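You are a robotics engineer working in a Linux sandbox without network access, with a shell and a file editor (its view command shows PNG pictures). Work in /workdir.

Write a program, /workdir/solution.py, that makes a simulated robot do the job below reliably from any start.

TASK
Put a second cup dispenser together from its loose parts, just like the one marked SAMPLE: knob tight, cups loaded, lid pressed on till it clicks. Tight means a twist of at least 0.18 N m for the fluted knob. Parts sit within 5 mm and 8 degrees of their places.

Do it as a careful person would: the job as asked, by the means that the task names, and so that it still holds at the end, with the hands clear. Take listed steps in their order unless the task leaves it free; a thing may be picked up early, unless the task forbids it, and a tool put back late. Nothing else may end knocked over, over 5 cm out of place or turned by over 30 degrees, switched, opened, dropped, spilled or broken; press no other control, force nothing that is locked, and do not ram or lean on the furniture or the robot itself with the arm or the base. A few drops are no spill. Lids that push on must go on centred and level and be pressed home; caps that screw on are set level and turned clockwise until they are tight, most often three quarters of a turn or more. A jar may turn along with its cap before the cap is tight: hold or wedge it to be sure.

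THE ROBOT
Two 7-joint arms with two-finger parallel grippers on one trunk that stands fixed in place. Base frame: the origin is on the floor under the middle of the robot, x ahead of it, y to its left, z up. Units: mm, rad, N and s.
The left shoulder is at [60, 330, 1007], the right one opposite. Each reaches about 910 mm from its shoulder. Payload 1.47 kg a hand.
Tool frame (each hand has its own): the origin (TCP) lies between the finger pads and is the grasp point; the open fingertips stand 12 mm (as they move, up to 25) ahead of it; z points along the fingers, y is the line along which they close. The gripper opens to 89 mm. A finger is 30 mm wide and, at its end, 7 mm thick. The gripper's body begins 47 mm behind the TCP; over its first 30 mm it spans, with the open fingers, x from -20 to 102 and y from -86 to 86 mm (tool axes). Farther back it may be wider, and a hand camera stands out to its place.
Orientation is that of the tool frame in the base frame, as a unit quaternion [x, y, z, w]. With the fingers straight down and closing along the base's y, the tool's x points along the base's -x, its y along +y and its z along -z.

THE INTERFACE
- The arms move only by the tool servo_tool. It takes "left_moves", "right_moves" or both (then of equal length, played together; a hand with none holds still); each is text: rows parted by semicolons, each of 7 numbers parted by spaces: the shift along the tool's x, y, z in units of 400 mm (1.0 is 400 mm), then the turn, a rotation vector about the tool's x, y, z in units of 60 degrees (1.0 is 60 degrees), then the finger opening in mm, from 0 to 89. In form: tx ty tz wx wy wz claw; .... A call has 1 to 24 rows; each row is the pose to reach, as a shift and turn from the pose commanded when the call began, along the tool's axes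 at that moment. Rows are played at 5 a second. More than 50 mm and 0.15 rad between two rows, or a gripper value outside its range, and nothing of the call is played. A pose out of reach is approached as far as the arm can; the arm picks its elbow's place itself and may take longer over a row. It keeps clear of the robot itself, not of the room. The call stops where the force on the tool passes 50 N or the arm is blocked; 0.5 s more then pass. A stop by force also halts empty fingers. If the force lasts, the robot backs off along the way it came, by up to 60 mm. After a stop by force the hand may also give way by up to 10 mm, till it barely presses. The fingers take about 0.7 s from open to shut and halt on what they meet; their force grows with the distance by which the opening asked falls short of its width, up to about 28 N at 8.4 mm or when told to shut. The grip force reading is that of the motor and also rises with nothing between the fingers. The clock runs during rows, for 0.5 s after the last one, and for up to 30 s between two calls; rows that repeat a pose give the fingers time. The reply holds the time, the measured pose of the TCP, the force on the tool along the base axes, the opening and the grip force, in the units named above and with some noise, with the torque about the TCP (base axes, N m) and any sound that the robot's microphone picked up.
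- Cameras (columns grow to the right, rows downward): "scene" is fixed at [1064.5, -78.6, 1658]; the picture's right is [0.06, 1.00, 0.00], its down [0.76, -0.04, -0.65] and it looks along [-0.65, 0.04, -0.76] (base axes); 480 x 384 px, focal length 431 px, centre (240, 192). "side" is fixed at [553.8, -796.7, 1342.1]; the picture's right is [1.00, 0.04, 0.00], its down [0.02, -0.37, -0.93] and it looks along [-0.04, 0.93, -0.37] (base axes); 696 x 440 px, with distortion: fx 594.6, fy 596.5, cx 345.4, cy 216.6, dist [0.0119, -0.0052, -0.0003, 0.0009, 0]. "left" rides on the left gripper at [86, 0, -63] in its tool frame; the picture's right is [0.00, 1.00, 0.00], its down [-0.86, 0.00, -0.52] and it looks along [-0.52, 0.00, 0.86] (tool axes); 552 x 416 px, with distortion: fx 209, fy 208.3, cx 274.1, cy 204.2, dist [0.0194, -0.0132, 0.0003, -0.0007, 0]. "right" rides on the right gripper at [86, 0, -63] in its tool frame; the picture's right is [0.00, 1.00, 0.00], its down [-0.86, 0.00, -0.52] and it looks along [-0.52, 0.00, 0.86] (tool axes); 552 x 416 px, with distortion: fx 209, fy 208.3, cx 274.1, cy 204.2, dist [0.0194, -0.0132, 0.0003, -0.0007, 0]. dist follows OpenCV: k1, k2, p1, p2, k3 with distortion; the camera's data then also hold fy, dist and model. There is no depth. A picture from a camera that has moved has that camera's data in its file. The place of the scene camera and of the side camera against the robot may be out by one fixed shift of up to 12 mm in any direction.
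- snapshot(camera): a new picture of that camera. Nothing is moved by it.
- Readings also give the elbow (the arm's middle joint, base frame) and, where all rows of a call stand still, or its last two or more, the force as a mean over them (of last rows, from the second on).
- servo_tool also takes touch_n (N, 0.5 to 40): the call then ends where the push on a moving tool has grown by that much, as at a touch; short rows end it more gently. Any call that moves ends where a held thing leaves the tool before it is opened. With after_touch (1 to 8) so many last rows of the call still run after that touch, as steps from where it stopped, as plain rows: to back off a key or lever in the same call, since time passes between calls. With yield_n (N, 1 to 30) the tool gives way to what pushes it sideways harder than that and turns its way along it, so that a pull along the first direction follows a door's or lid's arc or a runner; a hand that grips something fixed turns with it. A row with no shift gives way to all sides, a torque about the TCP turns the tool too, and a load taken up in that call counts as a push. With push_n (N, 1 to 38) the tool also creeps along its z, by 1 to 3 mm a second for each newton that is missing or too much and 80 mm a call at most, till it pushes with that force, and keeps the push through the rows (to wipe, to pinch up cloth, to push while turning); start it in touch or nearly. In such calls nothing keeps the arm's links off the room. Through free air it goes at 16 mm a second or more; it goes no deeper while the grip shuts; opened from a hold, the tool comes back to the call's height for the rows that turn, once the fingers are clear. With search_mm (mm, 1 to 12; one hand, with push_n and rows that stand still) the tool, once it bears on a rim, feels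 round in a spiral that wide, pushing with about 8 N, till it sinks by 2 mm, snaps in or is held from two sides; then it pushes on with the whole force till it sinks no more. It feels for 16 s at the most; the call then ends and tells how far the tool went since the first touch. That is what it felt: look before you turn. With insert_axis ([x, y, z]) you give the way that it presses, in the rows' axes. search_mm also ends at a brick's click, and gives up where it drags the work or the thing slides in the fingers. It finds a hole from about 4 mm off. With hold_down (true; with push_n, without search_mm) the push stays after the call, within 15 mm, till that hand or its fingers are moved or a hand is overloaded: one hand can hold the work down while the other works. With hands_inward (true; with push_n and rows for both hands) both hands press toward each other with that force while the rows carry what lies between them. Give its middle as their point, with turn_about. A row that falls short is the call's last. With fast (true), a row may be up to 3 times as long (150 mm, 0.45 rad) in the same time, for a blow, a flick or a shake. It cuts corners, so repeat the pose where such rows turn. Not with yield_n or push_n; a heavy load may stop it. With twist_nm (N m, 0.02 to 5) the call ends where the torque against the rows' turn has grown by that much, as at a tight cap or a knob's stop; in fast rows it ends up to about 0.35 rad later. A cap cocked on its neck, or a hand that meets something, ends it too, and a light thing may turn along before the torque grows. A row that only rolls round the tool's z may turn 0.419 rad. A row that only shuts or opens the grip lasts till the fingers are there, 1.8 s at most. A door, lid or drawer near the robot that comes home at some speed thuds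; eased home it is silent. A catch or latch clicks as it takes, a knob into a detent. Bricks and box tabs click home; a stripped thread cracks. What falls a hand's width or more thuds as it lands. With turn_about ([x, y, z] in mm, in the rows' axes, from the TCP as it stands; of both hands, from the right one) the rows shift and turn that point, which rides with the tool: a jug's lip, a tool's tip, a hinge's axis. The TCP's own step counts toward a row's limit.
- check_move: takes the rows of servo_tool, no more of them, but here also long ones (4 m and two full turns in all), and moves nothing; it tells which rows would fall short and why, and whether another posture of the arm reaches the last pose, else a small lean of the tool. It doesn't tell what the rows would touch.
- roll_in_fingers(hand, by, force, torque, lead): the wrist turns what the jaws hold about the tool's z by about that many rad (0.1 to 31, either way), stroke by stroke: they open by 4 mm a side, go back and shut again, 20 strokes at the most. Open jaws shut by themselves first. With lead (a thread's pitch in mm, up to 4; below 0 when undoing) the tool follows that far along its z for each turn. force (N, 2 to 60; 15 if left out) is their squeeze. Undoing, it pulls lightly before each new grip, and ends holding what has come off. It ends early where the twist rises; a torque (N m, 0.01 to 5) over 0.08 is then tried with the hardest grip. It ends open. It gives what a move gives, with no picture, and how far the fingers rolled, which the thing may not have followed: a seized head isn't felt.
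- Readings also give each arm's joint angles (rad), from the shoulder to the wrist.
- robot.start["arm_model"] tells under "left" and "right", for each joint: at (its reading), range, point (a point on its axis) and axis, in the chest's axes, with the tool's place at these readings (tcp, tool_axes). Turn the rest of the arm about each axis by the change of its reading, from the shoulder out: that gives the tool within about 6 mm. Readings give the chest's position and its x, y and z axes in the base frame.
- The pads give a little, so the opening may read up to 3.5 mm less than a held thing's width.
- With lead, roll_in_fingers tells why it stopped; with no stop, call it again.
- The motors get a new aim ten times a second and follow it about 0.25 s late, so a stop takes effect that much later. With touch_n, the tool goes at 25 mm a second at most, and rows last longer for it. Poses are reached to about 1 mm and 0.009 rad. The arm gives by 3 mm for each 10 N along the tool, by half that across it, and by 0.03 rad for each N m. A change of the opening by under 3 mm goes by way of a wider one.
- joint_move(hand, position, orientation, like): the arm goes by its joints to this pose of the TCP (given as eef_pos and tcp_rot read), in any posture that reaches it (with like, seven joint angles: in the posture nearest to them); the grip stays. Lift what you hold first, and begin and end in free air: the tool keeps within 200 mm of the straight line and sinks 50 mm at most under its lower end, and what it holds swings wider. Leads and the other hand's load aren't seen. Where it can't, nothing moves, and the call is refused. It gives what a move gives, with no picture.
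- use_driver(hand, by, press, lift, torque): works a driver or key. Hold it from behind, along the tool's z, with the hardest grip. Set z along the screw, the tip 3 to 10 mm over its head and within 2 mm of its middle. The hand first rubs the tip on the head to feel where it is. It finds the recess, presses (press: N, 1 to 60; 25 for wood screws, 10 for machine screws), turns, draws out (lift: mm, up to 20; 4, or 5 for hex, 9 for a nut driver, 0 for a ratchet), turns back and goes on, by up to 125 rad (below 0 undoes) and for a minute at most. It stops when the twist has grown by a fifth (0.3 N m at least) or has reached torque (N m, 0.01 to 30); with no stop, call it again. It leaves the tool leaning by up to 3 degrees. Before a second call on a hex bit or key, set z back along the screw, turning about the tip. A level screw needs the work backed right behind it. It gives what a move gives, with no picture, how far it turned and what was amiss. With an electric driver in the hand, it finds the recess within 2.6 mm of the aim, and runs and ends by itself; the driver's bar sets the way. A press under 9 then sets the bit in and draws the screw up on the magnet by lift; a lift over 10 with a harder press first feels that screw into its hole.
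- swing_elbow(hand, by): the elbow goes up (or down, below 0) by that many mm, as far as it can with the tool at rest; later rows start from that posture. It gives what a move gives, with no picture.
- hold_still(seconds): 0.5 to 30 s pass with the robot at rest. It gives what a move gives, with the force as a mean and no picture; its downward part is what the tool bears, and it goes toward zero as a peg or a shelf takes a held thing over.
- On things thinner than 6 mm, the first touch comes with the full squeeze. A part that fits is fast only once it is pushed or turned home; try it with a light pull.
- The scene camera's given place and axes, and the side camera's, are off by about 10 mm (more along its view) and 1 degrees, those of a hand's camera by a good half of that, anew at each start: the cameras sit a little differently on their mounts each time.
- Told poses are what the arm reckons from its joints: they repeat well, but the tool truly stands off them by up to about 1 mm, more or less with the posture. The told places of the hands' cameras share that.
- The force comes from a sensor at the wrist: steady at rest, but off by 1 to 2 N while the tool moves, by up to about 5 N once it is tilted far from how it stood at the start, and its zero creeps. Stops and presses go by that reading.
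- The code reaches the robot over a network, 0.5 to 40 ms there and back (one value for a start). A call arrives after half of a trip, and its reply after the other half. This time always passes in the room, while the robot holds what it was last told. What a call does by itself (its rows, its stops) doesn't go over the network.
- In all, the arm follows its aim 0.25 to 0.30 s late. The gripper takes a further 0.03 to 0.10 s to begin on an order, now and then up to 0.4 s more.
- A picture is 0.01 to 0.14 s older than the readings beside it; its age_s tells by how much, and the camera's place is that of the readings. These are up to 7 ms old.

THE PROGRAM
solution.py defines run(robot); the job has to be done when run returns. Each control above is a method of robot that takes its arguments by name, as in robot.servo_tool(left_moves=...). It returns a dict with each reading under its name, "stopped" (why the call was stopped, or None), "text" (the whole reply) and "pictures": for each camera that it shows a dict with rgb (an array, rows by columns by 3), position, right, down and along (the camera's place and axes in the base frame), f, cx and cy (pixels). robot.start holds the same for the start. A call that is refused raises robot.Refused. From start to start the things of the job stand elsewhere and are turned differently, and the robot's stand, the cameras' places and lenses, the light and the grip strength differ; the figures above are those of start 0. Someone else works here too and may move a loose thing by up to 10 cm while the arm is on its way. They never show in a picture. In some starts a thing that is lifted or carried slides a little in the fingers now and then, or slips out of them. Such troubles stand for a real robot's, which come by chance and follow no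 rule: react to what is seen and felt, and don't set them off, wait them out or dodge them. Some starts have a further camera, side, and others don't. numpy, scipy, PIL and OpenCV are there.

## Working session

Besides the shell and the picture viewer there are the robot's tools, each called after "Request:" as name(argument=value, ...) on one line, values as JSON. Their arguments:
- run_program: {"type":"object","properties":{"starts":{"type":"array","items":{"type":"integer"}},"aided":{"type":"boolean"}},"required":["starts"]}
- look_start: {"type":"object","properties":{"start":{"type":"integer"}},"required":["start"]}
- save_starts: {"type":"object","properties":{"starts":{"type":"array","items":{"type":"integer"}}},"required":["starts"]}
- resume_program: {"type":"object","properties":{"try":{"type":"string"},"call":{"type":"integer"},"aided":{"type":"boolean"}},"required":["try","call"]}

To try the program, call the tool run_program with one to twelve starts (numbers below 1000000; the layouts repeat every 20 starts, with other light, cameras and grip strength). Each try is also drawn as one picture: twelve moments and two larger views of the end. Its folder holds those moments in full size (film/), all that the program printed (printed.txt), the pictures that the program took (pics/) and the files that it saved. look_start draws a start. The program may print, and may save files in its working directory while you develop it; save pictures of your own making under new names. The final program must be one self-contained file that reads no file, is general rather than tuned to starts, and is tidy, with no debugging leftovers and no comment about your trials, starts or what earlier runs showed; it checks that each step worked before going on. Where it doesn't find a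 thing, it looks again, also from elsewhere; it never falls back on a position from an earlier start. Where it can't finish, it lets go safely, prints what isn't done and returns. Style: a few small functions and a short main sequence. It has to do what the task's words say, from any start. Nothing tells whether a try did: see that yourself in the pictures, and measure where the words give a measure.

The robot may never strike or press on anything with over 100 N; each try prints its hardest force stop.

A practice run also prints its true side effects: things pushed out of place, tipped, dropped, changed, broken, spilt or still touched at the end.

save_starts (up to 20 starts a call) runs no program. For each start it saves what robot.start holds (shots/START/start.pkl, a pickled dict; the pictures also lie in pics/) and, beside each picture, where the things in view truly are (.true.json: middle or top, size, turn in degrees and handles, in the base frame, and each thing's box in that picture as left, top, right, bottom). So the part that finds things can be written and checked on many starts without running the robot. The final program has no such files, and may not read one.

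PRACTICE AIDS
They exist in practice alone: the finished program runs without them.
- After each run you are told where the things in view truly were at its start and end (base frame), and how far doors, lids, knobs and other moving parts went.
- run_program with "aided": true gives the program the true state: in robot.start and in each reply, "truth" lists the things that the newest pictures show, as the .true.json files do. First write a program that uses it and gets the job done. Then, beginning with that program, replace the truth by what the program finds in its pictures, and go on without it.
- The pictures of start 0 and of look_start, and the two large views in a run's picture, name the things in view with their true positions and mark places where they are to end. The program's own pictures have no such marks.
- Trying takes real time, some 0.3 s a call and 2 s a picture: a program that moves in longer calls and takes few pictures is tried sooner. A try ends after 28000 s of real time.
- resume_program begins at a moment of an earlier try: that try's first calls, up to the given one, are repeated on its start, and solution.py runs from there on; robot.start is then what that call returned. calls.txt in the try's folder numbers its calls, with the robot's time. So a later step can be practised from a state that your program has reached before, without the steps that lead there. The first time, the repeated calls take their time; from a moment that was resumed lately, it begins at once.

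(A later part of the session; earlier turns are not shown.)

```bash
cd /workdir && cat src/a_model.py src/b_vision.py
```

```text
"""Assemble a cup dispenser from its loose parts, guided by the two hand cameras.

Lengths are in mm and angles in degrees. A frame is a 4 x 4 matrix. A part's frame has its origin
at the part's foot, z up and x toward the column. A hand pose is (x, y, z, heading, tilt): heading
is the direction in which the hand camera stands out, tilt leans the fingers that way.
"""
from collections import defaultdict, namedtuple
from functools import partial
from itertools import product
from operator import attrgetter, itemgetter

import cv2
import numpy as np
from scipy.spatial.transform import Rotation

# ---------------------------------------------------------------- the parts

TABLE = 900.0
WORK_AREA = (190, 860), (-420, 360)
COLUMN_X = 72.0
TEAL, DARK, GREY = range(3)

# An upright piece of a part. a, b: lower and upper radius if round, else half length and width.
# rims: further edges that go round it, each (radius, height).
Solid = namedtuple('Solid', 'round x a b z0 z1 colour bore rims')


def ring(radius, z0, z1, colour, bore=0, rims=(), x=0, top=None):
    return Solid(True, x, radius, top or radius, z0, z1, colour, bore, rims)


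def block(a, b, z0, z1, colour, rims=(), x=0):
    return Solid(False, x, a, b, z0, z1, colour, 0, rims)


SHAPES = {
    'base': [block(70, 55, 2, 15, TEAL, x=24), ring(34.5, 16, 21, TEAL, 30, [(31.5, 21)]),
             block(15, 15, 16, 61, TEAL, [(12.5, 61)], COLUMN_X)],
    'dish': [ring(29, 0, 18.4, GREY, 25.7, [(25.7, 18.4)]), ring(29, 0, 1.2, GREY)],
    'column': [block(11, 11, 0, 143.8, GREY, [(10, 145)]), ring(2.7, 145, 161.5, GREY)],
    'bracket': [ring(36, 0, 18, TEAL, 30, [(31.5, 18), (30, 0)]), block(12, 14, 0, 18, TEAL, x=46),
                block(15, 15, 0, 23.5, TEAL, x=COLUMN_X), ring(4, 22, 23.5, TEAL, x=COLUMN_X)],
    'knob': [ring(13.5, 5, 17, DARK, rims=[(2.8, 17.7)])],
    'collar': [ring(29, 0, 8, GREY, 23.2, [(23.2, 1), (23.2, 8), (25.8, 8)]),
               ring(29.3, 8, 24, GREY, 26.2, [(26.3, 24)]), ring(33.4, 18, 35.4, GREY, 29.3, [(29.5, 34)])],
    'tube': [ring(28.9, 0, 59.3, GREY, 26.6), ring(28.9, 59.3, 74.7, TEAL, 26.6, [(26.6, 73.5), (26.6, 59.3)])],
    'cups': [ring(16.5, 0, 52, GREY, top=22), ring(25, 52, 90, GREY, rims=[(17.5, 90)]),
             ring(25, 90, 135.5, GREY, 22.8, [(22.8, 135.8)])],
    'lid': [ring(32.5, 0, 12.4, GREY), ring(10.4, 12.4, 29.6, GREY)],
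}
PERIOD = {'base': 360, 'sample': 360, 'bracket': 360, 'column': 90}
TALL = 'column', 'tube', 'cups'

# grip_x, width, low, tilt: where the fingers hold the part, how wide it is there, how low they may
# reach and how they best lean. on: the part that takes it. x, z: its place in the base's frame.
# entry, rest: the heights at which it enters that place and to which it goes without force.
Step = namedtuple('Step', 'grip_x width low tilt on x z entry rest')
STEPS = {
    'dish': Step(0, 58, 7, 10, 'base', 0, 16, 21, 16),
    'column': Step(0, 22, 105, 15, 'base', COLUMN_X, 16, 61, 16),
    'bracket': Step(COLUMN_X, 30, 3, 10, 'column', 0, 143, 178, 143),
    'knob': Step(0, 27, 3, 0, 'column', COLUMN_X, 167, 178, 173),
    'collar': Step(0, 67, 19.5, 15, 'bracket', 0, 143, 161, 142),
    'tube': Step(0, 58, 45, 30, 'collar', 0, 165, 178, 164),
    'cups': Step(0, 50, 112, 30, 'tube', 0, 96, 240, 143),
    'lid': Step(0, 21, 14.5, 15, 'tube', 0, 232, 240, 235),
}
SHAPES['sample'] = SHAPES['base'] + [
    s._replace(x=s.x + step.x, z0=s.z0 + step.z, z1=s.z1 + step.z, rims=())
    for name, step in STEPS.items() for s in SHAPES[name]]

# ---------------------------------------------------------------- geometry

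UP = np.array([0.0, 0.0, 1.0])
HIGH_ABOVE = 5000 * UP


def frame(position, turn=(0, 0, 0)):
    """Frames from positions and rotation vectors."""
    position, turn = np.broadcast_arrays(position, turn)
    T = np.tile(np.eye(4), position.shape[:-1] + (1, 1))
    T[..., :3, :3] = Rotation.from_rotvec(np.radians(turn)).as_matrix()
    T[..., :3, 3] = position
    return T


def nudge(six):
    return frame(six[..., :3], six[..., 3:])


def offset(T):
    return np.r_[T[:3, 3], np.degrees(Rotation.from_matrix(T[:3, :3]).as_rotvec())]


def inverse(T):
    return np.linalg.inv(T)


def apply(T, points):
    return points @ np.swapaxes(T[..., :3, :3], -1, -2) + T[..., None, :3, 3]


def yaw_of(T):
    return np.degrees(np.arctan2(-T[0, 1], T[1, 1]))


def wrap(angle, period=360.0):
    return (angle + period / 2) % period - period / 2


def fingertip(opening):
    """How far the fingertips stand ahead of the TCP."""
    return np.sqrt(55 ** 2 - (opening / 2 - 9) ** 2) - 30


def contour(s, a, b, z, spacing):
    """Points round a solid at height z, and their tangents."""
    if s.round:
        t = np.linspace(0, 2 * np.pi, max(8, int(2 * np.pi * a / spacing)), endpoint=False)
        return np.c_[s.x + a * np.cos(t), a * np.sin(t), z + 0 * t], np.c_[-np.sin(t), np.cos(t), 0 * t]
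    corners = np.array([[a, b, 0], [-a, b, 0], [-a, -b, 0], [a, -b, 0]]) + [s.x, 0, z]
    return joined(segment(p, q, spacing) for p, q in zip(corners, np.roll(corners, 1, 0)))


def segment(p, q, spacing):
    length = np.linalg.norm(np.subtract(q, p)) + 1e-9
    count = max(1, int(length / spacing))
    return np.linspace(p, q, count + 2)[1:-1], np.tile(np.subtract(q, p) / length, (count, 1))


def joined(pieces):
    return tuple(map(np.concatenate, zip(*pieces)))


def edges(name, eye, spacing):
    """Points on the edges of a part that show from the eye, and their tangents, in its own frame."""
    pieces = []
    for s in SHAPES[name]:
        pieces += [contour(s, s.a, s.b, s.z0, spacing), contour(s, s.b if s.round else s.a, s.b, s.z1, spacing)]
        pieces += [contour(s, radius, radius, z, spacing) for radius, z in s.rims]
        away = np.hypot(eye[0] - s.x, eye[1])
        if not s.round:
            uprights = [[(i * s.a, j * s.b)] * 2 for i in (-1, 1) for j in (-1, 1)]
        elif away > s.a:
            angles = np.arctan2(eye[1], eye[0] - s.x) + np.arccos(s.a / away) * np.array([-1, 1])
            uprights = [np.outer([s.a, s.b], [np.cos(t), np.sin(t)]) for t in angles]
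        else:
            uprights = []
        pieces += [segment((s.x + p[0], p[1], s.z0), (s.x + q[0], q[1], s.z1), spacing) for p, q in uprights]
    points, tangents = joined(pieces)
    seen = ~hidden(name, points, eye)
    return points[seen], tangents[seen]


def colour_points(name):
    """Points just under the faces that show from above, and the colour that each should have."""
    pieces = []
    for s in SHAPES[name]:
        a, b = ((size + s.bore) / 2 if s.bore else 0.75 * size for size in (s.a, s.b))
        points = contour(s, a, b, s.z1, 0.5 * a)[0]
        points = points[~hidden(name, points, HIGH_ABOVE)] - 4 * UP
        pieces.append((points, np.full(len(points), s.colour)))
    return joined(pieces)


def crossing(s, points, rays, a, b):
    """From where to where the rays lie within a solid's walls, as fractions of their length."""
    p, d = points[:, :2] - [s.x, 0], rays[:, :2]
    if s.round:
        dd, pd = (d * d).sum(1) + 1e-9, (p * d).sum(1)
        root = np.sqrt(np.maximum(pd ** 2 - dd * ((p * p).sum(1) - ((a + b) / 2) ** 2), 0))
        return (-pd - root) / dd, (-pd + root) / dd
    t = np.sort([(-p - [a, b]) / d, (-p + [a, b]) / d], 0)
    return t[0].max(1), t[1].min(1)


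def hidden(name, points, eye, skin=0.5):
    """Which points a part hides from the eye, all in its own frame."""
    rays = eye - points + 1e-7
    result = np.zeros(len(points), bool)
    for s in SHAPES[name]:
        z = np.sort((np.array([[s.z0 + skin], [s.z1 - skin]]) - points[:, 2]) / rays[:, 2], 0)
        near, far = crossing(s, points, rays, s.a - skin, s.b - skin)
        near, far = np.maximum(near, z[0]).clip(0), np.minimum(far, z[1]).clip(None, 1)
        bore_near, bore_far = crossing(s, points, rays, s.bore + skin, s.bore + skin)
        result |= (far > near) & ((near < bore_near) | (far > bore_far))
    return result


def distances(name, T, points):
    """Distance of points from each solid of a part, its hollows taken as filled."""
    x, y, z = np.moveaxis((points - T[:3, 3]) @ T[:3, :3], -1, 0)
    for s in SHAPES[name]:
        if s.round:
            side = (np.hypot(x - s.x, y) - s.b).clip(0)
        else:
            side = np.hypot((abs(x - s.x) - s.a).clip(0), (abs(y) - s.b).clip(0))
        yield np.hypot(side, np.maximum(z - s.z1, s.z0 - z).clip(0))


def is_free(spots, things, margin=8):
    free = np.ones(spots.shape[:-1], bool)
    for name, T in things.items():
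        for distance in distances(name, T, spots + 8 * UP):
            free &= distance > margin
    return free


def without(things, name):
    return {other: T for other, T in things.items() if other != name}


def height(name):
    return max(s.z1 for s in SHAPES[name])


def lying(name):
    """The frame of a tall part that has fallen over, with its middle over the origin and its top along x."""
    return frame([-height(name) / 2, 0, STEPS[name].width / 2], [0, 90, 0])


def has_fallen(T):
    return T[2, 2] < 0.5


def footing(name, T):
    """The upright frame on which a thing stands or lies."""
    return T @ inverse(lying(name)) if has_fallen(T) else T


def seat(name, things, level='z'):
    """Where a part belongs."""
    return things['base'] @ frame([STEPS[name].x, 0, getattr(STEPS[name], level)])

# ---------------------------------------------------------------- vision

# The least likeness at which a thing counts as seen: from the lookouts, from close by, and beyond doubt.
FAR_MATCH, NEAR_MATCH, CLEAR_MATCH = 0.17, 0.22, 0.3
# Expected errors: x, y, z and the turns about these axes.
MOUNT_ERROR = np.array([7, 7, 7, 0.7, 0.7, 0.7])
# Straight pieces of a finger's outline in the tool's axes, from the middle of its tip's inner edge.
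FINGER = np.array([[(15, 7.9, -15), (15, 7.9, -3)], [(15, 6.5, -1.5), (15, 2, -1.5)],
                   [(13, 0.35, -1.5), (-13, 0.35, -1.5)], [(-15, 0.35, -5), (-15, 0.35, -30)]])


class View:
    """A picture of a hand camera, prepared for matching."""

    def __init__(self, arm, picture):
        self.arm, self.tool, self.opening = arm, arm.T, float(arm.width)
        self.lens = np.array([[picture['f'], 0, picture['cx'] - 0.5],
                              [0, picture.get('fy', picture['f']), picture['cy'] - 0.5], [0, 0, 1]])
        rgb = np.float32(picture['rgb'])
        maps = cv2.initUndistortRectifyMap(self.lens, np.float64(picture.get('dist', np.zeros(5))), None,
                                           self.lens, rgb.shape[1::-1], cv2.CV_32F)
        rgb = cv2.GaussianBlur(cv2.remap(rgb, *maps, cv2.INTER_CUBIC, borderMode=cv2.BORDER_REPLICATE), (0, 0), 0.7)
        self.rgb = rgb = rgb.clip(0) / np.percentile(rgb, 85)
        dx, dy = (cv2.Scharr(rgb, -1, *order, scale=1 / 32) for order in ((1, 0), (0, 1)))
        energy = (dx * dx + dy * dy).sum(2)
        self.noise = 0.012 + 2 * np.sqrt(np.percentile(energy, 35))
        scale = cv2.dilate(energy, np.ones((3, 3))) + self.noise ** 2
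        grain = np.dstack([(dx * dx - dy * dy).sum(2) / scale, 2 * (dx * dy).sum(2) / scale])
        self.grain = 1.3 * grain - 0.8 * cv2.GaussianBlur(grain, (0, 0), 3)
        r, g, b = np.moveaxis(rgb, 2, 0)
        teal = ((np.minimum(g, b) - r) / (g + r + 0.15) * 8 - 0.7).clip(0, 1)
        dark = (3.2 - 6 * rgb.max(2)).clip(0, 1) * (1 - teal)
        self.colours = np.dstack([teal, dark, 1 - teal])
        self.mask_hand()

    @property
    def camera(self):
        return self.tool @ self.arm.camera @ self.arm.mount

    def project(self, points, T=np.eye(4)):
        """The pixels of points that are given in the frame T, or in each of several frames."""
        M = np.float32(self.lens @ (inverse(self.camera) @ T)[..., :3, :])
        x, y, z = np.tensordot(np.moveaxis(M, -2, 0), np.float32(np.c_[points, np.ones(len(points))].T), 1)
        scale = 1 / np.maximum(z, 1)
        return np.stack([x * scale, y * scale], -1)

    def mask_hand(self):
        """Mark the pixels that show the room, and those that show what is between the fingers."""
        self.inside = np.pad(np.ones(np.subtract(self.rgb.shape[:2], (42, 10)), np.float32), ((5, 37), (5, 5)))
        clear, y, tip = self.inside.copy(), self.opening / 2, fingertip(self.opening)
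        finger = [(0, tip + 1), (9, tip + 1), (20, tip - 45), (0, tip - 45)]
        links = [(2, tip - 40), (35, tip - 36), (70, -65), (-5, -65)]
        for outline, side in product((finger, links), (-1, 1)):
            corners = [(x, side * (y + out - 1), z) for out, z in outline for x in (-16, 16)]
            cv2.fillConvexPoly(clear, cv2.convexHull(np.int32(self.project(corners, self.tool))), 0)
        self.clear = cv2.erode(clear, np.ones((5, 5)))

    def eye_in(self, T):
        return (inverse(T) @ self.camera)[:3, 3]

    def unhidden(self, name, points, things):
        """Which points of a thing neither the hand nor another thing hides."""
        at = self.project(points, things[name])
        between = abs(apply(inverse(self.tool) @ things[name], points)[:, 1]) < self.opening / 2 + 0.7
        seen = np.where(between, lookup(self.inside, at), lookup(self.clear, at)) > 0.9
        for other, T in things.items():
            if other != name:
                seen[seen] = ~hidden(other, apply(inverse(T) @ things[name], points[seen]), self.eye_in(T))
        return seen

    def visible_edges(self, name, things):
        """Points on the edges of a thing that show, evenly spread in the picture, and their tangents."""
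        T, eye = things[name], self.eye_in(things[name])
        points, tangents = edges(name, eye, np.linalg.norm(eye - height(name) * UP) / 90)
        seen = np.flatnonzero(self.unhidden(name, points, things))
        seen = seen[np.unique(self.project(points[seen], T) // 2.5 @ [1, 1000], return_index=True)[1]]
        return apply(T, points[seen]), tangents[seen] @ T[:3, :3].T

    def finger_edges(self):
        outline = FINGER + [0, self.opening / 2, fingertip(self.opening)]
        points, tangents = joined(segment(p * [1, side, 1], q * [1, side, 1], 1.0)
                                  for side in (-1, 1) for p, q in outline)
        return apply(self.tool, points), tangents @ self.tool[:3, :3].T

    def edge_match(self, points, tangents, T=np.eye(4)):
        """How well the picture's edges run along the tangents, from -1 to 1 for each point."""
        at = self.project(points, T)
        u, v = np.moveaxis(self.project(points + tangents, T) - at, -1, 0)
        grain = lookup(self.grain, at)
        return (grain[..., 0] * (v * v - u * u) - grain[..., 1] * 2 * u * v) / (u * u + v * v + 1e-3)

    def edge_sums(self, points, tangents, frames):
        return in_batches(lambda T: self.edge_match(points, tangents, T).sum(1), frames)

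    def colour_match(self, points, colours, T):
        return lookup(self.colours, self.project(points, T))[..., np.arange(len(colours)), colours]

    def edge_errors(self, points, tangents, reach):
        """For each point: pixels to the nearest edge, their change with the point, and a weight."""
        at = self.project(points)
        normal = (self.project(points + tangents) - at)[:, ::-1] * [1, -1]
        normal /= np.linalg.norm(normal, axis=1, keepdims=True) + 1e-9
        across = np.arange(-reach - 0.75, reach + 0.8, 0.25)
        profile = lookup(self.rgb, at[:, None] + normal[:, None] * across[:, None], cv2.INTER_CUBIC)
        slope = np.linalg.norm(profile[:, 4:] - profile[:, :-4], axis=2)
        peaks = slope[:, 1:-1] * (slope[:, 1:-1] >= np.maximum(slope[:, 2:], slope[:, :-2]))
        peaks, across = peaks / (peaks + 2 * self.noise), across[3:-3]
        best = (peaks * np.exp(-1.5 * (across / reach) ** 2)).argmax(1)
        change = np.stack([((self.project(points + step) - at) * normal).sum(1) for step in np.eye(3)], 1)
        return across[best], change, peaks[np.arange(len(best)), best] ** 2


def in_batches(function, frames, size=150):
    return np.concatenate([function(frames[k:k + size]) for k in range(0, len(frames) or 1, size)])


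def lookup(image, at, method=cv2.INTER_LINEAR):
    """The image's values at the given pixels."""
    flat = np.float32(at).reshape(-1, 2)
    padded = np.pad(flat, ((0, 1024 - len(flat) % 1024), (0, 0))).reshape(-1, 1024, 2)
    values = cv2.remap(image, padded, None, method).reshape((-1,) + image.shape[2:])
    return values[:len(flat)].reshape(at.shape[:-1] + image.shape[2:])


def lever(points, change, pivot):
    """How the errors change as the points shift along and turn about the pivot's axes."""
    return np.c_[change @ pivot[:3, :3], np.radians(np.cross(points - pivot[:3, 3], change)) @ pivot[:3, :3]]


def fit(views, things, groups, reaches, calibrate=False, guess=np.zeros(6)):
    """Move groups of things, each (names, pivot, expected error), until their edges meet the pictures."""
    arms = list({view.arm: None for view in views}) if calibrate else []
    sigma = np.concatenate([group[2] for group in groups] + [MOUNT_ERROR for _ in arms])
    state = np.array([guess for _ in groups] + [offset(arm.mount) for arm in arms])
    first = dict(things)

    def adopt():
        for (names, pivot, _), six in zip(groups, state):
            things.update({name: pivot @ nudge(six) @ inverse(pivot) @ first[name] for name in names})
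        for arm, six in zip(arms, state[len(groups):]):
            arm.mount = nudge(six)

    adopt()
    for reach in reaches:
        rows = []
        for view in views:
            seen = [(k, *view.visible_edges(name, things)) for k, group in enumerate(groups) for name in group[0]]
            for k, points, tangents in seen + [(None, *view.finger_edges())] * calibrate:
                error, change, weight = view.edge_errors(points, tangents, reach)
                J = np.zeros((len(points),) + state.shape)
                if k is not None:
                    J[:, k] = lever(points, change, groups[k][1] @ frame(state[k, :3]))
                if calibrate:
                    J[:, len(groups) + arms.index(view.arm)] = -lever(points, change, view.camera)
                rows.append((error, J.reshape(len(points), state.size), weight))
        error, J, weight = joined(rows)
        step = np.zeros(state.size)
        for _ in range(8):
            JW = J.T * (0.3 * weight / (1 + ((error - J @ step) / (0.35 * reach)) ** 2) ** 2)
            step = np.linalg.solve(JW @ J + np.diag(sigma ** -2.0), JW @ error - state.ravel() / sigma ** 2)
        state += step.reshape(-1, 6)
        adopt()


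def likeness(views, things, names):
    """How well the pictures show the things at their places, by their edges and colours."""
    edge, colour = [np.zeros(5)], [np.ones(1)]
    for view, name in product(views, names):
        edge.append(view.edge_match(*view.visible_edges(name, things)))
        points, colours = colour_points(name)
        seen = view.unhidden(name, points, things)
        colour.append(view.colour_match(points[seen], colours[seen], things[name]))
    return np.concatenate(edge).mean() * np.sqrt(np.concatenate(colour).mean())


def evidence(views, things, names, moves=np.eye(4)[None]):
    """How much of the things' edges the pictures show, for each of these moves of them."""
    return sum(view.edge_sums(*view.visible_edges(name, things), moves) for view, name in product(views, names))


def align(views, things, names, pivot, error, tries=1):
    """Fit things as one body: try many poses within the expected error and refine the best ones."""
    trials = np.random.default_rng(0).normal(size=(2 * 18 ** np.sum(error > 1), 6)) * (error > 1)
    scores = evidence(views, things, names, pivot @ nudge(trials * error) @ inverse(pivot))
    scores *= 1 - 0.01 * (trials ** 2).sum(1)
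    fits = []
    for _ in range(tries):
        guess = trials[scores.argmax()]
        scores[np.linalg.norm(trials - guess, axis=1) < 0.4] = -np.inf
        fits.append(dict(things))
        fit(views, fits[-1], [(names, pivot, error)], (3, 2, 2), guess=guess * error)
    things.update(max(fits, key=lambda result: evidence(views, result, names)))
    return likeness(views, things, names)


def grid(*axes):
    return np.stack(np.meshgrid(*axes), -1).reshape(-1, len(axes))


def find_mount(views):
    """Shift a camera until the fingers stand where its pictures show them."""
    shifts = grid(np.arange(-14, 14.1), np.arange(-14, 14.1), np.arange(-26, 26.1, 2))
    score = sum(view.edge_sums(*view.finger_edges(), frame(-shifts @ view.camera[:3, :3].T)) for view in views)
    views[0].arm.mount = frame(shifts[score.argmax()])
    fit(views, {}, [], (5, 4, 3, 2), calibrate=True)
    for view in views:
        view.mask_hand()


def mean_match(views, match, points, values, T):
    """The mean of a match for each frame T, over the points that the hand does not hide."""
    total, count = 0, len(points) * 0.7
    for view in views:
        clear = lookup(view.clear, view.project(points, T))
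        total, count = total + (match(view, points, values, T) * clear).sum(1), count + clear.sum(1)
    return total / count


def candidates(views, name, things, fallen):
    """The likeliest places of a thing, upright or fallen, in the part of the work area that is still free."""
    stance = lying(name) if fallen else np.eye(4)
    step = 5 if fallen else {'base': 9, 'sample': 9, 'bracket': 5}.get(name, 3)
    spots = grid(*(np.arange(*span, step) for span in WORK_AREA), TABLE)
    spots = spots[is_free(spots, things)]
    colours = colour_points(name)
    outline = edges(name, HIGH_ABOVE @ stance[:3, :3], (4 if name == 'column' else 2.5) * step)
    places, scores = [], []
    for yaw in np.arange(0, 360, 9) if fallen else np.arange(0, PERIOD.get(name, 1), 15):
        T = frame(spots, UP * yaw) @ stance
        colour = in_batches(partial(mean_match, views, View.colour_match, *colours), T, 1000)
        likely = colour > 0.6 * colour.max()
        edge = in_batches(partial(mean_match, views, View.edge_match, *outline), T[likely], 500)
        score = colour[likely] * (edge + 0.1)
        best = score.argsort()[-1000:]
        places.append(T[likely][best])
        scores.append(score[best])
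    places, scores = np.concatenate(places), np.concatenate(scores)
    for _ in range(16 if fallen else 6):
        best = places[scores.argmax()]
        yield best
        scores[np.linalg.norm(places[:, :3, 3] - best[:3, 3], axis=1) < 5 * step] = -1


def leeway(name, T, spread=1.0):
    """The pivot of a thing that rests at a known height, and the expected error about it."""
    turn = 5 * spread if name in PERIOD or has_fallen(T) else 0.01
    return footing(name, T), np.array([4 * spread, 4 * spread, 0.01, 0.01, 0.01, turn])


def sightings(views, name, things, fallen):
    for T in candidates(views, name, things, fallen):
        trial = {**things, name: T}
        yield align(views, trial, [name], *leeway(name, T)), name, trial[name]


def search(views, things, names):
    """Add those of the named things that the pictures show on the table, the surest first."""
    finds = []
    for name in names:
        upright = list(sightings(views, name, things, False))
        finds += upright
        if name in TALL and max(map(itemgetter(0), upright)) < CLEAR_MATCH:
            finds += sightings(views, name, things, True)
    for score, name, T in sorted(finds, key=itemgetter(0), reverse=True):
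        if score > FAR_MATCH and name not in things and is_free(footing(name, T)[:3, 3], things):
            things[name] = T
```

```bash
cd /workdir && cat src/c_arm.py src/d_plan.py
```

```text
# ---------------------------------------------------------------- the arms

OPEN = 89.0
# How far a held part may slide down in the fingers.
SLIDE = 24
# The cost of each mm by which the arm comes nearer to a thing than these gaps.
GAP_COSTS = (25, 0.5), (8, 4), (1, 30)


class Setback(Exception):
    """A step did not work out."""


def tool_frames(poses):
    poses = np.asarray(poses, float)
    heading, tilt = np.radians(poses[..., 3:4]), np.radians(poses[..., 4:5])
    ahead = np.concatenate([np.cos(heading), np.sin(heading), 0 * heading], -1)
    x, z = ahead * np.cos(tilt) + UP * np.sin(tilt), ahead * np.sin(tilt) - UP * np.cos(tilt)
    T = frame(poses[..., :3])
    T[..., :3, :3] = np.stack([x, np.cross(z, x), z], -1)
    return T


def pose_of(T):
    x, y, z = T[:3, :3].T
    return np.r_[T[:3, 3], np.degrees([np.arctan2(y[0], -y[1]), np.arctan2(x[2], -z[2])])]


def raised(poses, by):
    return np.asarray(poses) + np.multiply.outer(by, [0, 0, 1, 0, 0])


def sample_path(waypoints, step):
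    """Poses along straight lines, at most a step apart; a degree counts as 6 mm."""
    poses = [waypoints[:1]]
    for a, b in zip(waypoints, waypoints[1:]):
        length = max(np.linalg.norm(b[:3] - a[:3]), 6 * np.linalg.norm(b[3:] - a[3:]))
        poses.append(np.linspace(a, b, int(np.ceil(length / step)) + 1)[1:])
    return np.concatenate(poses)


def hand_spheres(opening):
    """The hand with its camera and wrist as spheres (x, y, z, radius) in the tool's frame."""
    tip, y = fingertip(opening), opening / 2
    half = [(x, y + 4, tip - back, 4) for x in (-11, 0, 11) for back in (4, 14, 26)]
    half += [(-6, y + 9, tip - 40, 11), (6, y + 9, tip - 40, 11), (0, y + 24, tip - 58, 14),
             (0, y / 2 + 50, -72, 14), (0, 25, -72, 26), (0, 20, -110, 38)]
    middle = [(0, 0, -72, 26), (-42, 0, -97, 28), (92, 0, -72, 24), (58, 0, -96, 12),
              (0, 0, -150, 54), (0, 0, -195, 50), (0, 0, -240, 52)]
    return np.r_[half, np.multiply(half, [1, -1, 1, 1]), middle]


def part_spheres(name, T, radius=3):
    points = np.concatenate([contour(s, s.b - radius if s.round else s.a - radius, s.b - radius, z, 22)[0]
                             for s in SHAPES[name] for z in np.arange(s.z0 + radius, s.z1, 30)])
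    return np.c_[apply(T, points), np.full(len(points), radius)]


class Arm:
    """One arm: its readings, its model and its moves."""

    def __init__(self, robot, side):
        self.robot, self.side, self.sign = robot, side, 1 if side == 'left' else -1
        model = robot.start['arm_model'][side]
        axes, origin = np.array(robot.start['chest axes']), np.array(robot.start['chest position'])
        self.zero_joints, self.limits = np.array(model['at']), np.array(model['range']).T
        self.points, self.axes = model['point'] @ axes + origin, model['axis'] @ axes
        self.zero_tool = frame(model['tcp'] @ axes + origin)
        self.zero_tool[:3, :3] = (model['tool_axes'] @ axes).T
        self.read(robot.start)
        picture = robot.start['pictures'][side]
        camera = frame(picture['position'])
        camera[:3, :3] = np.transpose([picture[axis] for axis in ('right', 'down', 'along')])
        self.camera, self.mount = inverse(self.T) @ camera, np.eye(4)
        self.opening, self.held, self.heard, self.tried = OPEN, None, '', defaultdict(list)

    def read(self, reply):
        position, turn, self.width, self.force, self.torque = (
            np.array(reply[f'{self.side}_{key}'], float)
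            for key in ('eef_pos', 'tcp_rot', 'grip_width', 'ft_force', 'ft_torque'))
        self.T = frame(position, np.degrees(Rotation.from_quat(turn).as_rotvec()))
        self.pose = self.unwind(pose_of(self.T))

    def bearing(self, poses):
        """Direction from the shoulder to the hand."""
        return np.degrees(np.arctan2(poses[..., 1] - self.points[0, 1], poses[..., 0] - self.points[0, 0]))

    def unwind(self, poses):
        poses = np.array(poses, float)
        poses[..., 3] = self.bearing(poses) + wrap(poses[..., 3] - self.bearing(poses))
        return poses

    def links(self, joints):
        """The tool's frames and the joints' points and axes at these joint angles."""
        T, points, axes = frame(np.zeros((len(joints), 3))), [], []
        for point, axis, turn in zip(self.points, self.axes, np.degrees(joints - self.zero_joints).T):
            points.append(T[:, :3, :3] @ point + T[:, :3, 3])
            axes.append(T[:, :3, :3] @ axis)
            T = T @ frame(point, np.outer(turn, axis)) @ frame(-point)
        return T @ self.zero_tool, np.stack(points, 1), np.stack(axes, 1)

    def solve(self, poses):
        """Joint angles for the poses, and which of them are within easy reach."""
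        goal, bearing = tool_frames(poses), np.radians(self.bearing(poses))
        twist = self.sign * (np.radians(poses[:, 3]) - bearing)
        joints = [0, -0.1, 0, 1.6, 0, 1.4, 0] + np.outer(twist, [-0.2, 0, 0.2, 0, 0, 0, 1])
        joints[:, 0] -= self.sign * bearing
        for _ in range(14):
            T, points, axes = self.links(joints)
            turn = Rotation.from_matrix(goal[:, :3, :3] @ T[:, :3, :3].swapaxes(1, 2)).as_rotvec()
            error = np.c_[(goal - T)[:, :3, 3] / 300, turn]
            J = np.concatenate([np.cross(axes, T[:, None, :3, 3] - points) / 300, axes], 2)
            change = (J @ np.linalg.solve(J.swapaxes(1, 2) @ J + 1e-3 * np.eye(6), error[..., None]))[..., 0]
            change /= np.maximum(1, 2 * abs(change).max(1, keepdims=True))
            joints = np.clip(joints + change, self.limits[0] + 0.12, self.limits[1] - 0.12)
        return joints, (np.linalg.norm(error, axis=1) < 3e-3) & (joints[:, 3] > 0.62) & (abs(twist) < 2.9)

    def risk(self, poses, things, opening, held=None):
        """For each pose: a cost that grows as the arm nears things, and its smallest gap to them."""
        shape, poses = poses.shape[:-1], poses.reshape(-1, 5)
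        joints, reached = self.solve(poses)
        _, points, axes = self.links(joints)
        elbow, wrist, across = points[:, 3], points[:, 5], axes[:, 5]
        back = axes[:, 4] * np.sign(np.sum(axes[:, 4] * (elbow - wrist), 1, keepdims=True))
        arm = [wrist + by * across for by in (-55, 0, 55)] + [wrist + by * back for by in range(60, 301, 60)] + [elbow]
        hand = hand_spheres(opening)
        if held:
            name, in_tool = held
            hand = np.r_[hand, part_spheres(name, in_tool), part_spheres(name, in_tool @ frame(-SLIDE * UP))]
        centres = np.concatenate([apply(tool_frames(poses), hand[:, :3]), np.stack(arm, 1)], 1)
        radii = np.r_[hand[:, 3], 52, 55, 52, 85, 70, 58, 55, 55, 80]
        gaps = [centres[..., 2] - TABLE + np.where(radii < 12, 20, -20)]
        gaps += [distance for name, T in things.items() for distance in distances(name, T, centres)]
        gaps = (np.array(gaps) - radii).min(2)
        cost = sum(rise * (gap - gaps).clip(0) for gap, rise in GAP_COSTS).sum(0) + 1000 * ~reached
        return cost.reshape(shape), np.where(reached, gaps.min(0), -np.inf).reshape(shape)

    def send(self, frames, openings=None, start=None, **options):
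        """Play one call of rows, given as tool frames. Under load, give the frame last asked for as start."""
        openings, start = openings or [self.opening] * len(frames), self.T if start is None else start
        rows = [np.r_[offset(inverse(start) @ T) / [400, 400, 400, 60, 60, 60], opening]
                for T, opening in zip(frames, openings)]
        text = ';'.join(' '.join(f'{value:.5f}' for value in row) for row in rows)
        reply = self.robot.servo_tool(**{self.side + '_moves': text}, **options)
        self.read(reply)
        self.opening, self.heard = openings[-1], self.heard + (reply.get('heard') or '')
        if self.held and self.width < STEPS[self.held[0]].width - 8:
            name, self.held = self.held[0], None
            raise Setback(f'the {name} slipped out of the fingers')
        return reply

    def move(self, *waypoints, step=40, **stops):
        """Go through the waypoints. Tell whether one of the given stops ended the move."""
        path = sample_path(np.array([self.pose, *waypoints, waypoints[-1]]), step)
        path = np.r_[path[1:], path[-1:]]
        for part in np.array_split(path, -(-len(path) // 24)):
            why = self.send(tool_frames(part), **stops)['stopped']
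            if why and not stops:
                raise Setback(f'the {self.side} arm was {why}')
            if why:
                return True
        return False

    def go_to(self, *waypoints, step=20):
        """Go through waypoints in free air, and make sure of the last one."""
        self.move(*waypoints, step=step)
        if abs(self.pose - waypoints[-1]).max() > 2.5:
            self.move(waypoints[-1], step=step)
        if abs(self.pose - waypoints[-1]).max() > 5:
            raise Setback(f'the {self.side} arm fell short of its goal')

    def ways_up(self, pose, levels, things, opening, held=None):
        """For each level: the best pose there to rise to in a straight line, with the line's cost and gap."""
        inward = np.r_[self.points[0, :2] - pose[:2], 0, 0, 0]
        moves = [pull * inward + [0, 0, 0, 0, lean] for lean in (0, 15) for pull in (0, 0.1, 0.2, 0.3)]
        tops = raised(pose, (levels - pose[2]).clip(0))[:, None] + moves
        cost, gap = self.risk(np.linspace(pose, tops, 7)[1:], things, opening, held)
        best = np.arange(len(levels)), (cost.max(0) + 0.3 * np.arange(len(moves))).argmin(1)
        return tops[best], cost.max(0)[best], gap.min(0)[best]

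    def travel(self, goal, things, opening=None):
        """Go up, across and down to a pose by the way that keeps clearest of the things."""
        goal, self.opening = self.unwind(goal), opening or self.opening
        load = things, float(self.width) if self.held else self.opening, self.held
        levels = np.arange(min(self.pose[2], goal[2]), 1400, 35)
        tops = [self.ways_up(pose, levels, *load)[0] for pose in (self.pose, goal)]
        routes = [np.array([self.pose, first, second, goal]) for first, second in zip(*tops)]
        paths = [sample_path(route, 20) for route in routes]
        costs = np.split(self.risk(np.concatenate(paths), *load)[0], np.cumsum([len(path) for path in paths])[:-1])
        best = np.argmin([(cost + 1).sum() for cost in costs])
        note('route', self.side, routes[best][1:].round().tolist(), 'gap', self.risk(paths[best][2:-2] if len(paths[best]) > 4 else paths[best], things, load[1])[1].min().round(), self.risk(paths[best], *load)[1].min().round())  # DEV
        self.go_to(*routes[best][1:], step=40)

    def grip(self, opening):
        self.send([self.T], [opening])

    def look(self):
        return View(self, self.robot.snapshot(camera=self.side)['pictures'][self.side])

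# ---------------------------------------------------------------- planning

STROKE = 90
SAFE_GAP, HOPELESS = 12, 400

Plan = namedtuple('Plan', 'cost gap arm grasp place')
cost_of = attrgetter('cost')


def grasp_poses(name, T, headings, tilt):
    """Poses at which the fingers hold a part that stands or lies at T."""
    step = STEPS[name]
    reach = 8 * np.cos(np.radians(tilt)) + 15 * abs(np.sin(np.radians(tilt)))
    x, y, z = apply(T, np.array([step.grip_x, 0, step.low + reach]))[0]
    poses = np.array([[x, y, max(z, TABLE + 3 + reach), heading, tilt] for heading in headings])
    poses[:, :3] -= tool_frames(poses)[:, :3, 2] * (fingertip(step.width) - 8)
    return poses


def hover_height(name):
    return max(60, clear_height(name) + 17)


def clear_height(name):
    """How far over the grasp the fingertips are clear of the part."""
    return max(25, height(name) - STEPS[name].low + 8)


def entry_height(name):
    return STEPS[name].entry - STEPS[name].rest


def opening_for(name, spare):
    return min(OPEN, STEPS[name].width + spare)


def rate(arm, poses, offsets, things, opening):
    """Cost and smallest gap of each pose, taken over the given offsets from it."""
    lines = poses[:, None] + offsets
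    cost, gap = arm.risk(lines, things, opening)
    return cost.max(1) + abs(lines[..., 3] - arm.bearing(lines)).max(1) / 12, gap.min(1)


def plan_with(arm, tilt, name, things, spot):
    """The best headings for this arm and tilt to take a part to its seat, or to a spot on the table."""
    others = without(things, name)
    turns = np.arange(0, 360, {'column': 90, 'bracket': 180}.get(name, 15))
    target = seat(name, things, 'rest') if spot is None else spot
    T, grasp_turns, place_tilt = things[name], turns, tilt
    if has_fallen(T):
        grasp_turns, place_tilt = np.array([180 * (tilt > 0)]), tilt - 90 * np.sign(tilt)
    grasps = arm.unwind(grasp_poses(name, T, yaw_of(T) + grasp_turns, tilt))
    places = arm.unwind(grasp_poses(name, target, yaw_of(target) + turns, place_tilt))
    tops = hover_height(name), max(entry_height(name) + 20, clear_height(name) + 5)
    lifts, lowers = (raised(np.zeros(5), np.linspace(0, top, 4)) for top in tops)
    if name == 'knob':
        lowers = np.r_[lowers, np.outer(np.linspace(0, STROKE + 40, 8), [0, 0, 0, -1, 0])]
    grasp_cost, grasp_gap = rate(arm, grasps, lifts, others, opening_for(name, 24))
    place_cost, place_gap = rate(arm, places, lowers if spot is None else lifts, others, opening_for(name, 14))
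    for earlier in arm.tried[name]:
        grasp_cost += 10 * (abs(wrap(grasps[:, 3] - earlier[3], 180)) < 25) + 10 * (abs(tilt - earlier[4]) < 5)
    cost = grasp_cost[:, None] + place_cost + abs(grasps[:, None, 3] - places[:, 3]) / 40
    if name == 'bracket':
        cost[~np.eye(2, dtype=bool)] = np.inf
    i, j = np.unravel_index(cost.argmin(), cost.shape)
    gap = min(grasp_gap[i], place_gap[j] + 8 * (spot is None))
    return Plan(cost[i, j] + abs(tilt - STEPS[name].tilt) / 2, gap, arm, grasps[i], places[j])


def with_way_out(option, name, things):
    """The plan, rated also by the way between the part and the free air over everything."""
    hover = raised(option.grasp, hover_height(name))
    _, (cost,), (gap,) = option.arm.ways_up(hover, np.array([TABLE + 270]), without(things, name), STEPS[name].width)
    return option._replace(cost=option.cost + cost, gap=min(option.gap, gap))


def plan(arms, name, things, spot=None):
    """The best arm and poses for a part. A way that was tried before counts as worse."""
    tilts = range(-10, 41 if spot is not None else STEPS[name].tilt + 21, 10)
    if has_fallen(things[name]):
        tilts = -30, -20, -10, 50, 60
    best = None
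    for option in sorted((plan_with(arm, tilt, name, things, spot) for arm in arms for tilt in tilts), key=cost_of):
        if best is None or option.cost < best.cost:
            best = min(filter(None, (best, with_way_out(option, name, things))), key=cost_of)
    return best


def lack_of_room(option):
    return np.clip(SAFE_GAP - option.gap, 0, 100)


def forecast(arms, things, todo):
    """The lack of room that each of the remaining steps will meet."""
    things, lacks = dict(things), {}
    for name in todo:
        lacks[name] = lack_of_room(plan(arms, name, things))
        things[name] = seat(name, things)
    return lacks


def spots_for(name, things, vacated):
    """Where a part could be set down: on a vacated spot, or near its own if it is long or has fallen."""
    own = footing(name, things[name])
    if name == 'bracket':
        vacated = [own @ frame([25, 0, 0], turn * UP) @ frame([-25, 0, 0]) for turn in (-60, 60)]
    if has_fallen(things[name]):
        vacated = vacated + [own @ frame([along, 0, 0], turn * UP) for along in (0, -40, 40) for turn in (0, 45)]
    return [spot for spot in vacated if is_free(part_spheres(name, spot)[:, :3], without(things, name), 15).all()]


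def righting_move(arms, things, name, vacated):
    """The best spot on which to stand a fallen part up."""
    spots = spots_for(name, things, vacated)
    costs = [plan(arms, name, things, spot).cost + plan(arms, name, {**things, name: spot}).cost for spot in spots]
    if not spots or min(costs) > HOPELESS:
        raise Setback(f'the {name} has fallen where it cannot be stood up')
    return spots[np.argmin(costs)]


def clearing_move(arms, things, todo, vacated):
    """A part and a spot for it that make room for a cramped step, if there are such."""
    lacks = forecast(arms, things, todo)
    cramped = [things[name][:3, 3] for name in todo if lacks[name] > 3]
    nearby = [name for name in todo if any(np.linalg.norm(things[name][:3, 3] - place) < 150 for place in cramped)]
    best, lowest = None, sum(lacks.values()) - 3
    for name in nearby:
        for spot in spots_for(name, things, vacated):
            lack = lack_of_room(plan(arms, name, things, spot))
            if lack < lowest:
                lack += sum(forecast(arms, {**things, name: spot}, todo).values())
            if lack < lowest:
                best, lowest = (name, spot), lack
    return best
```

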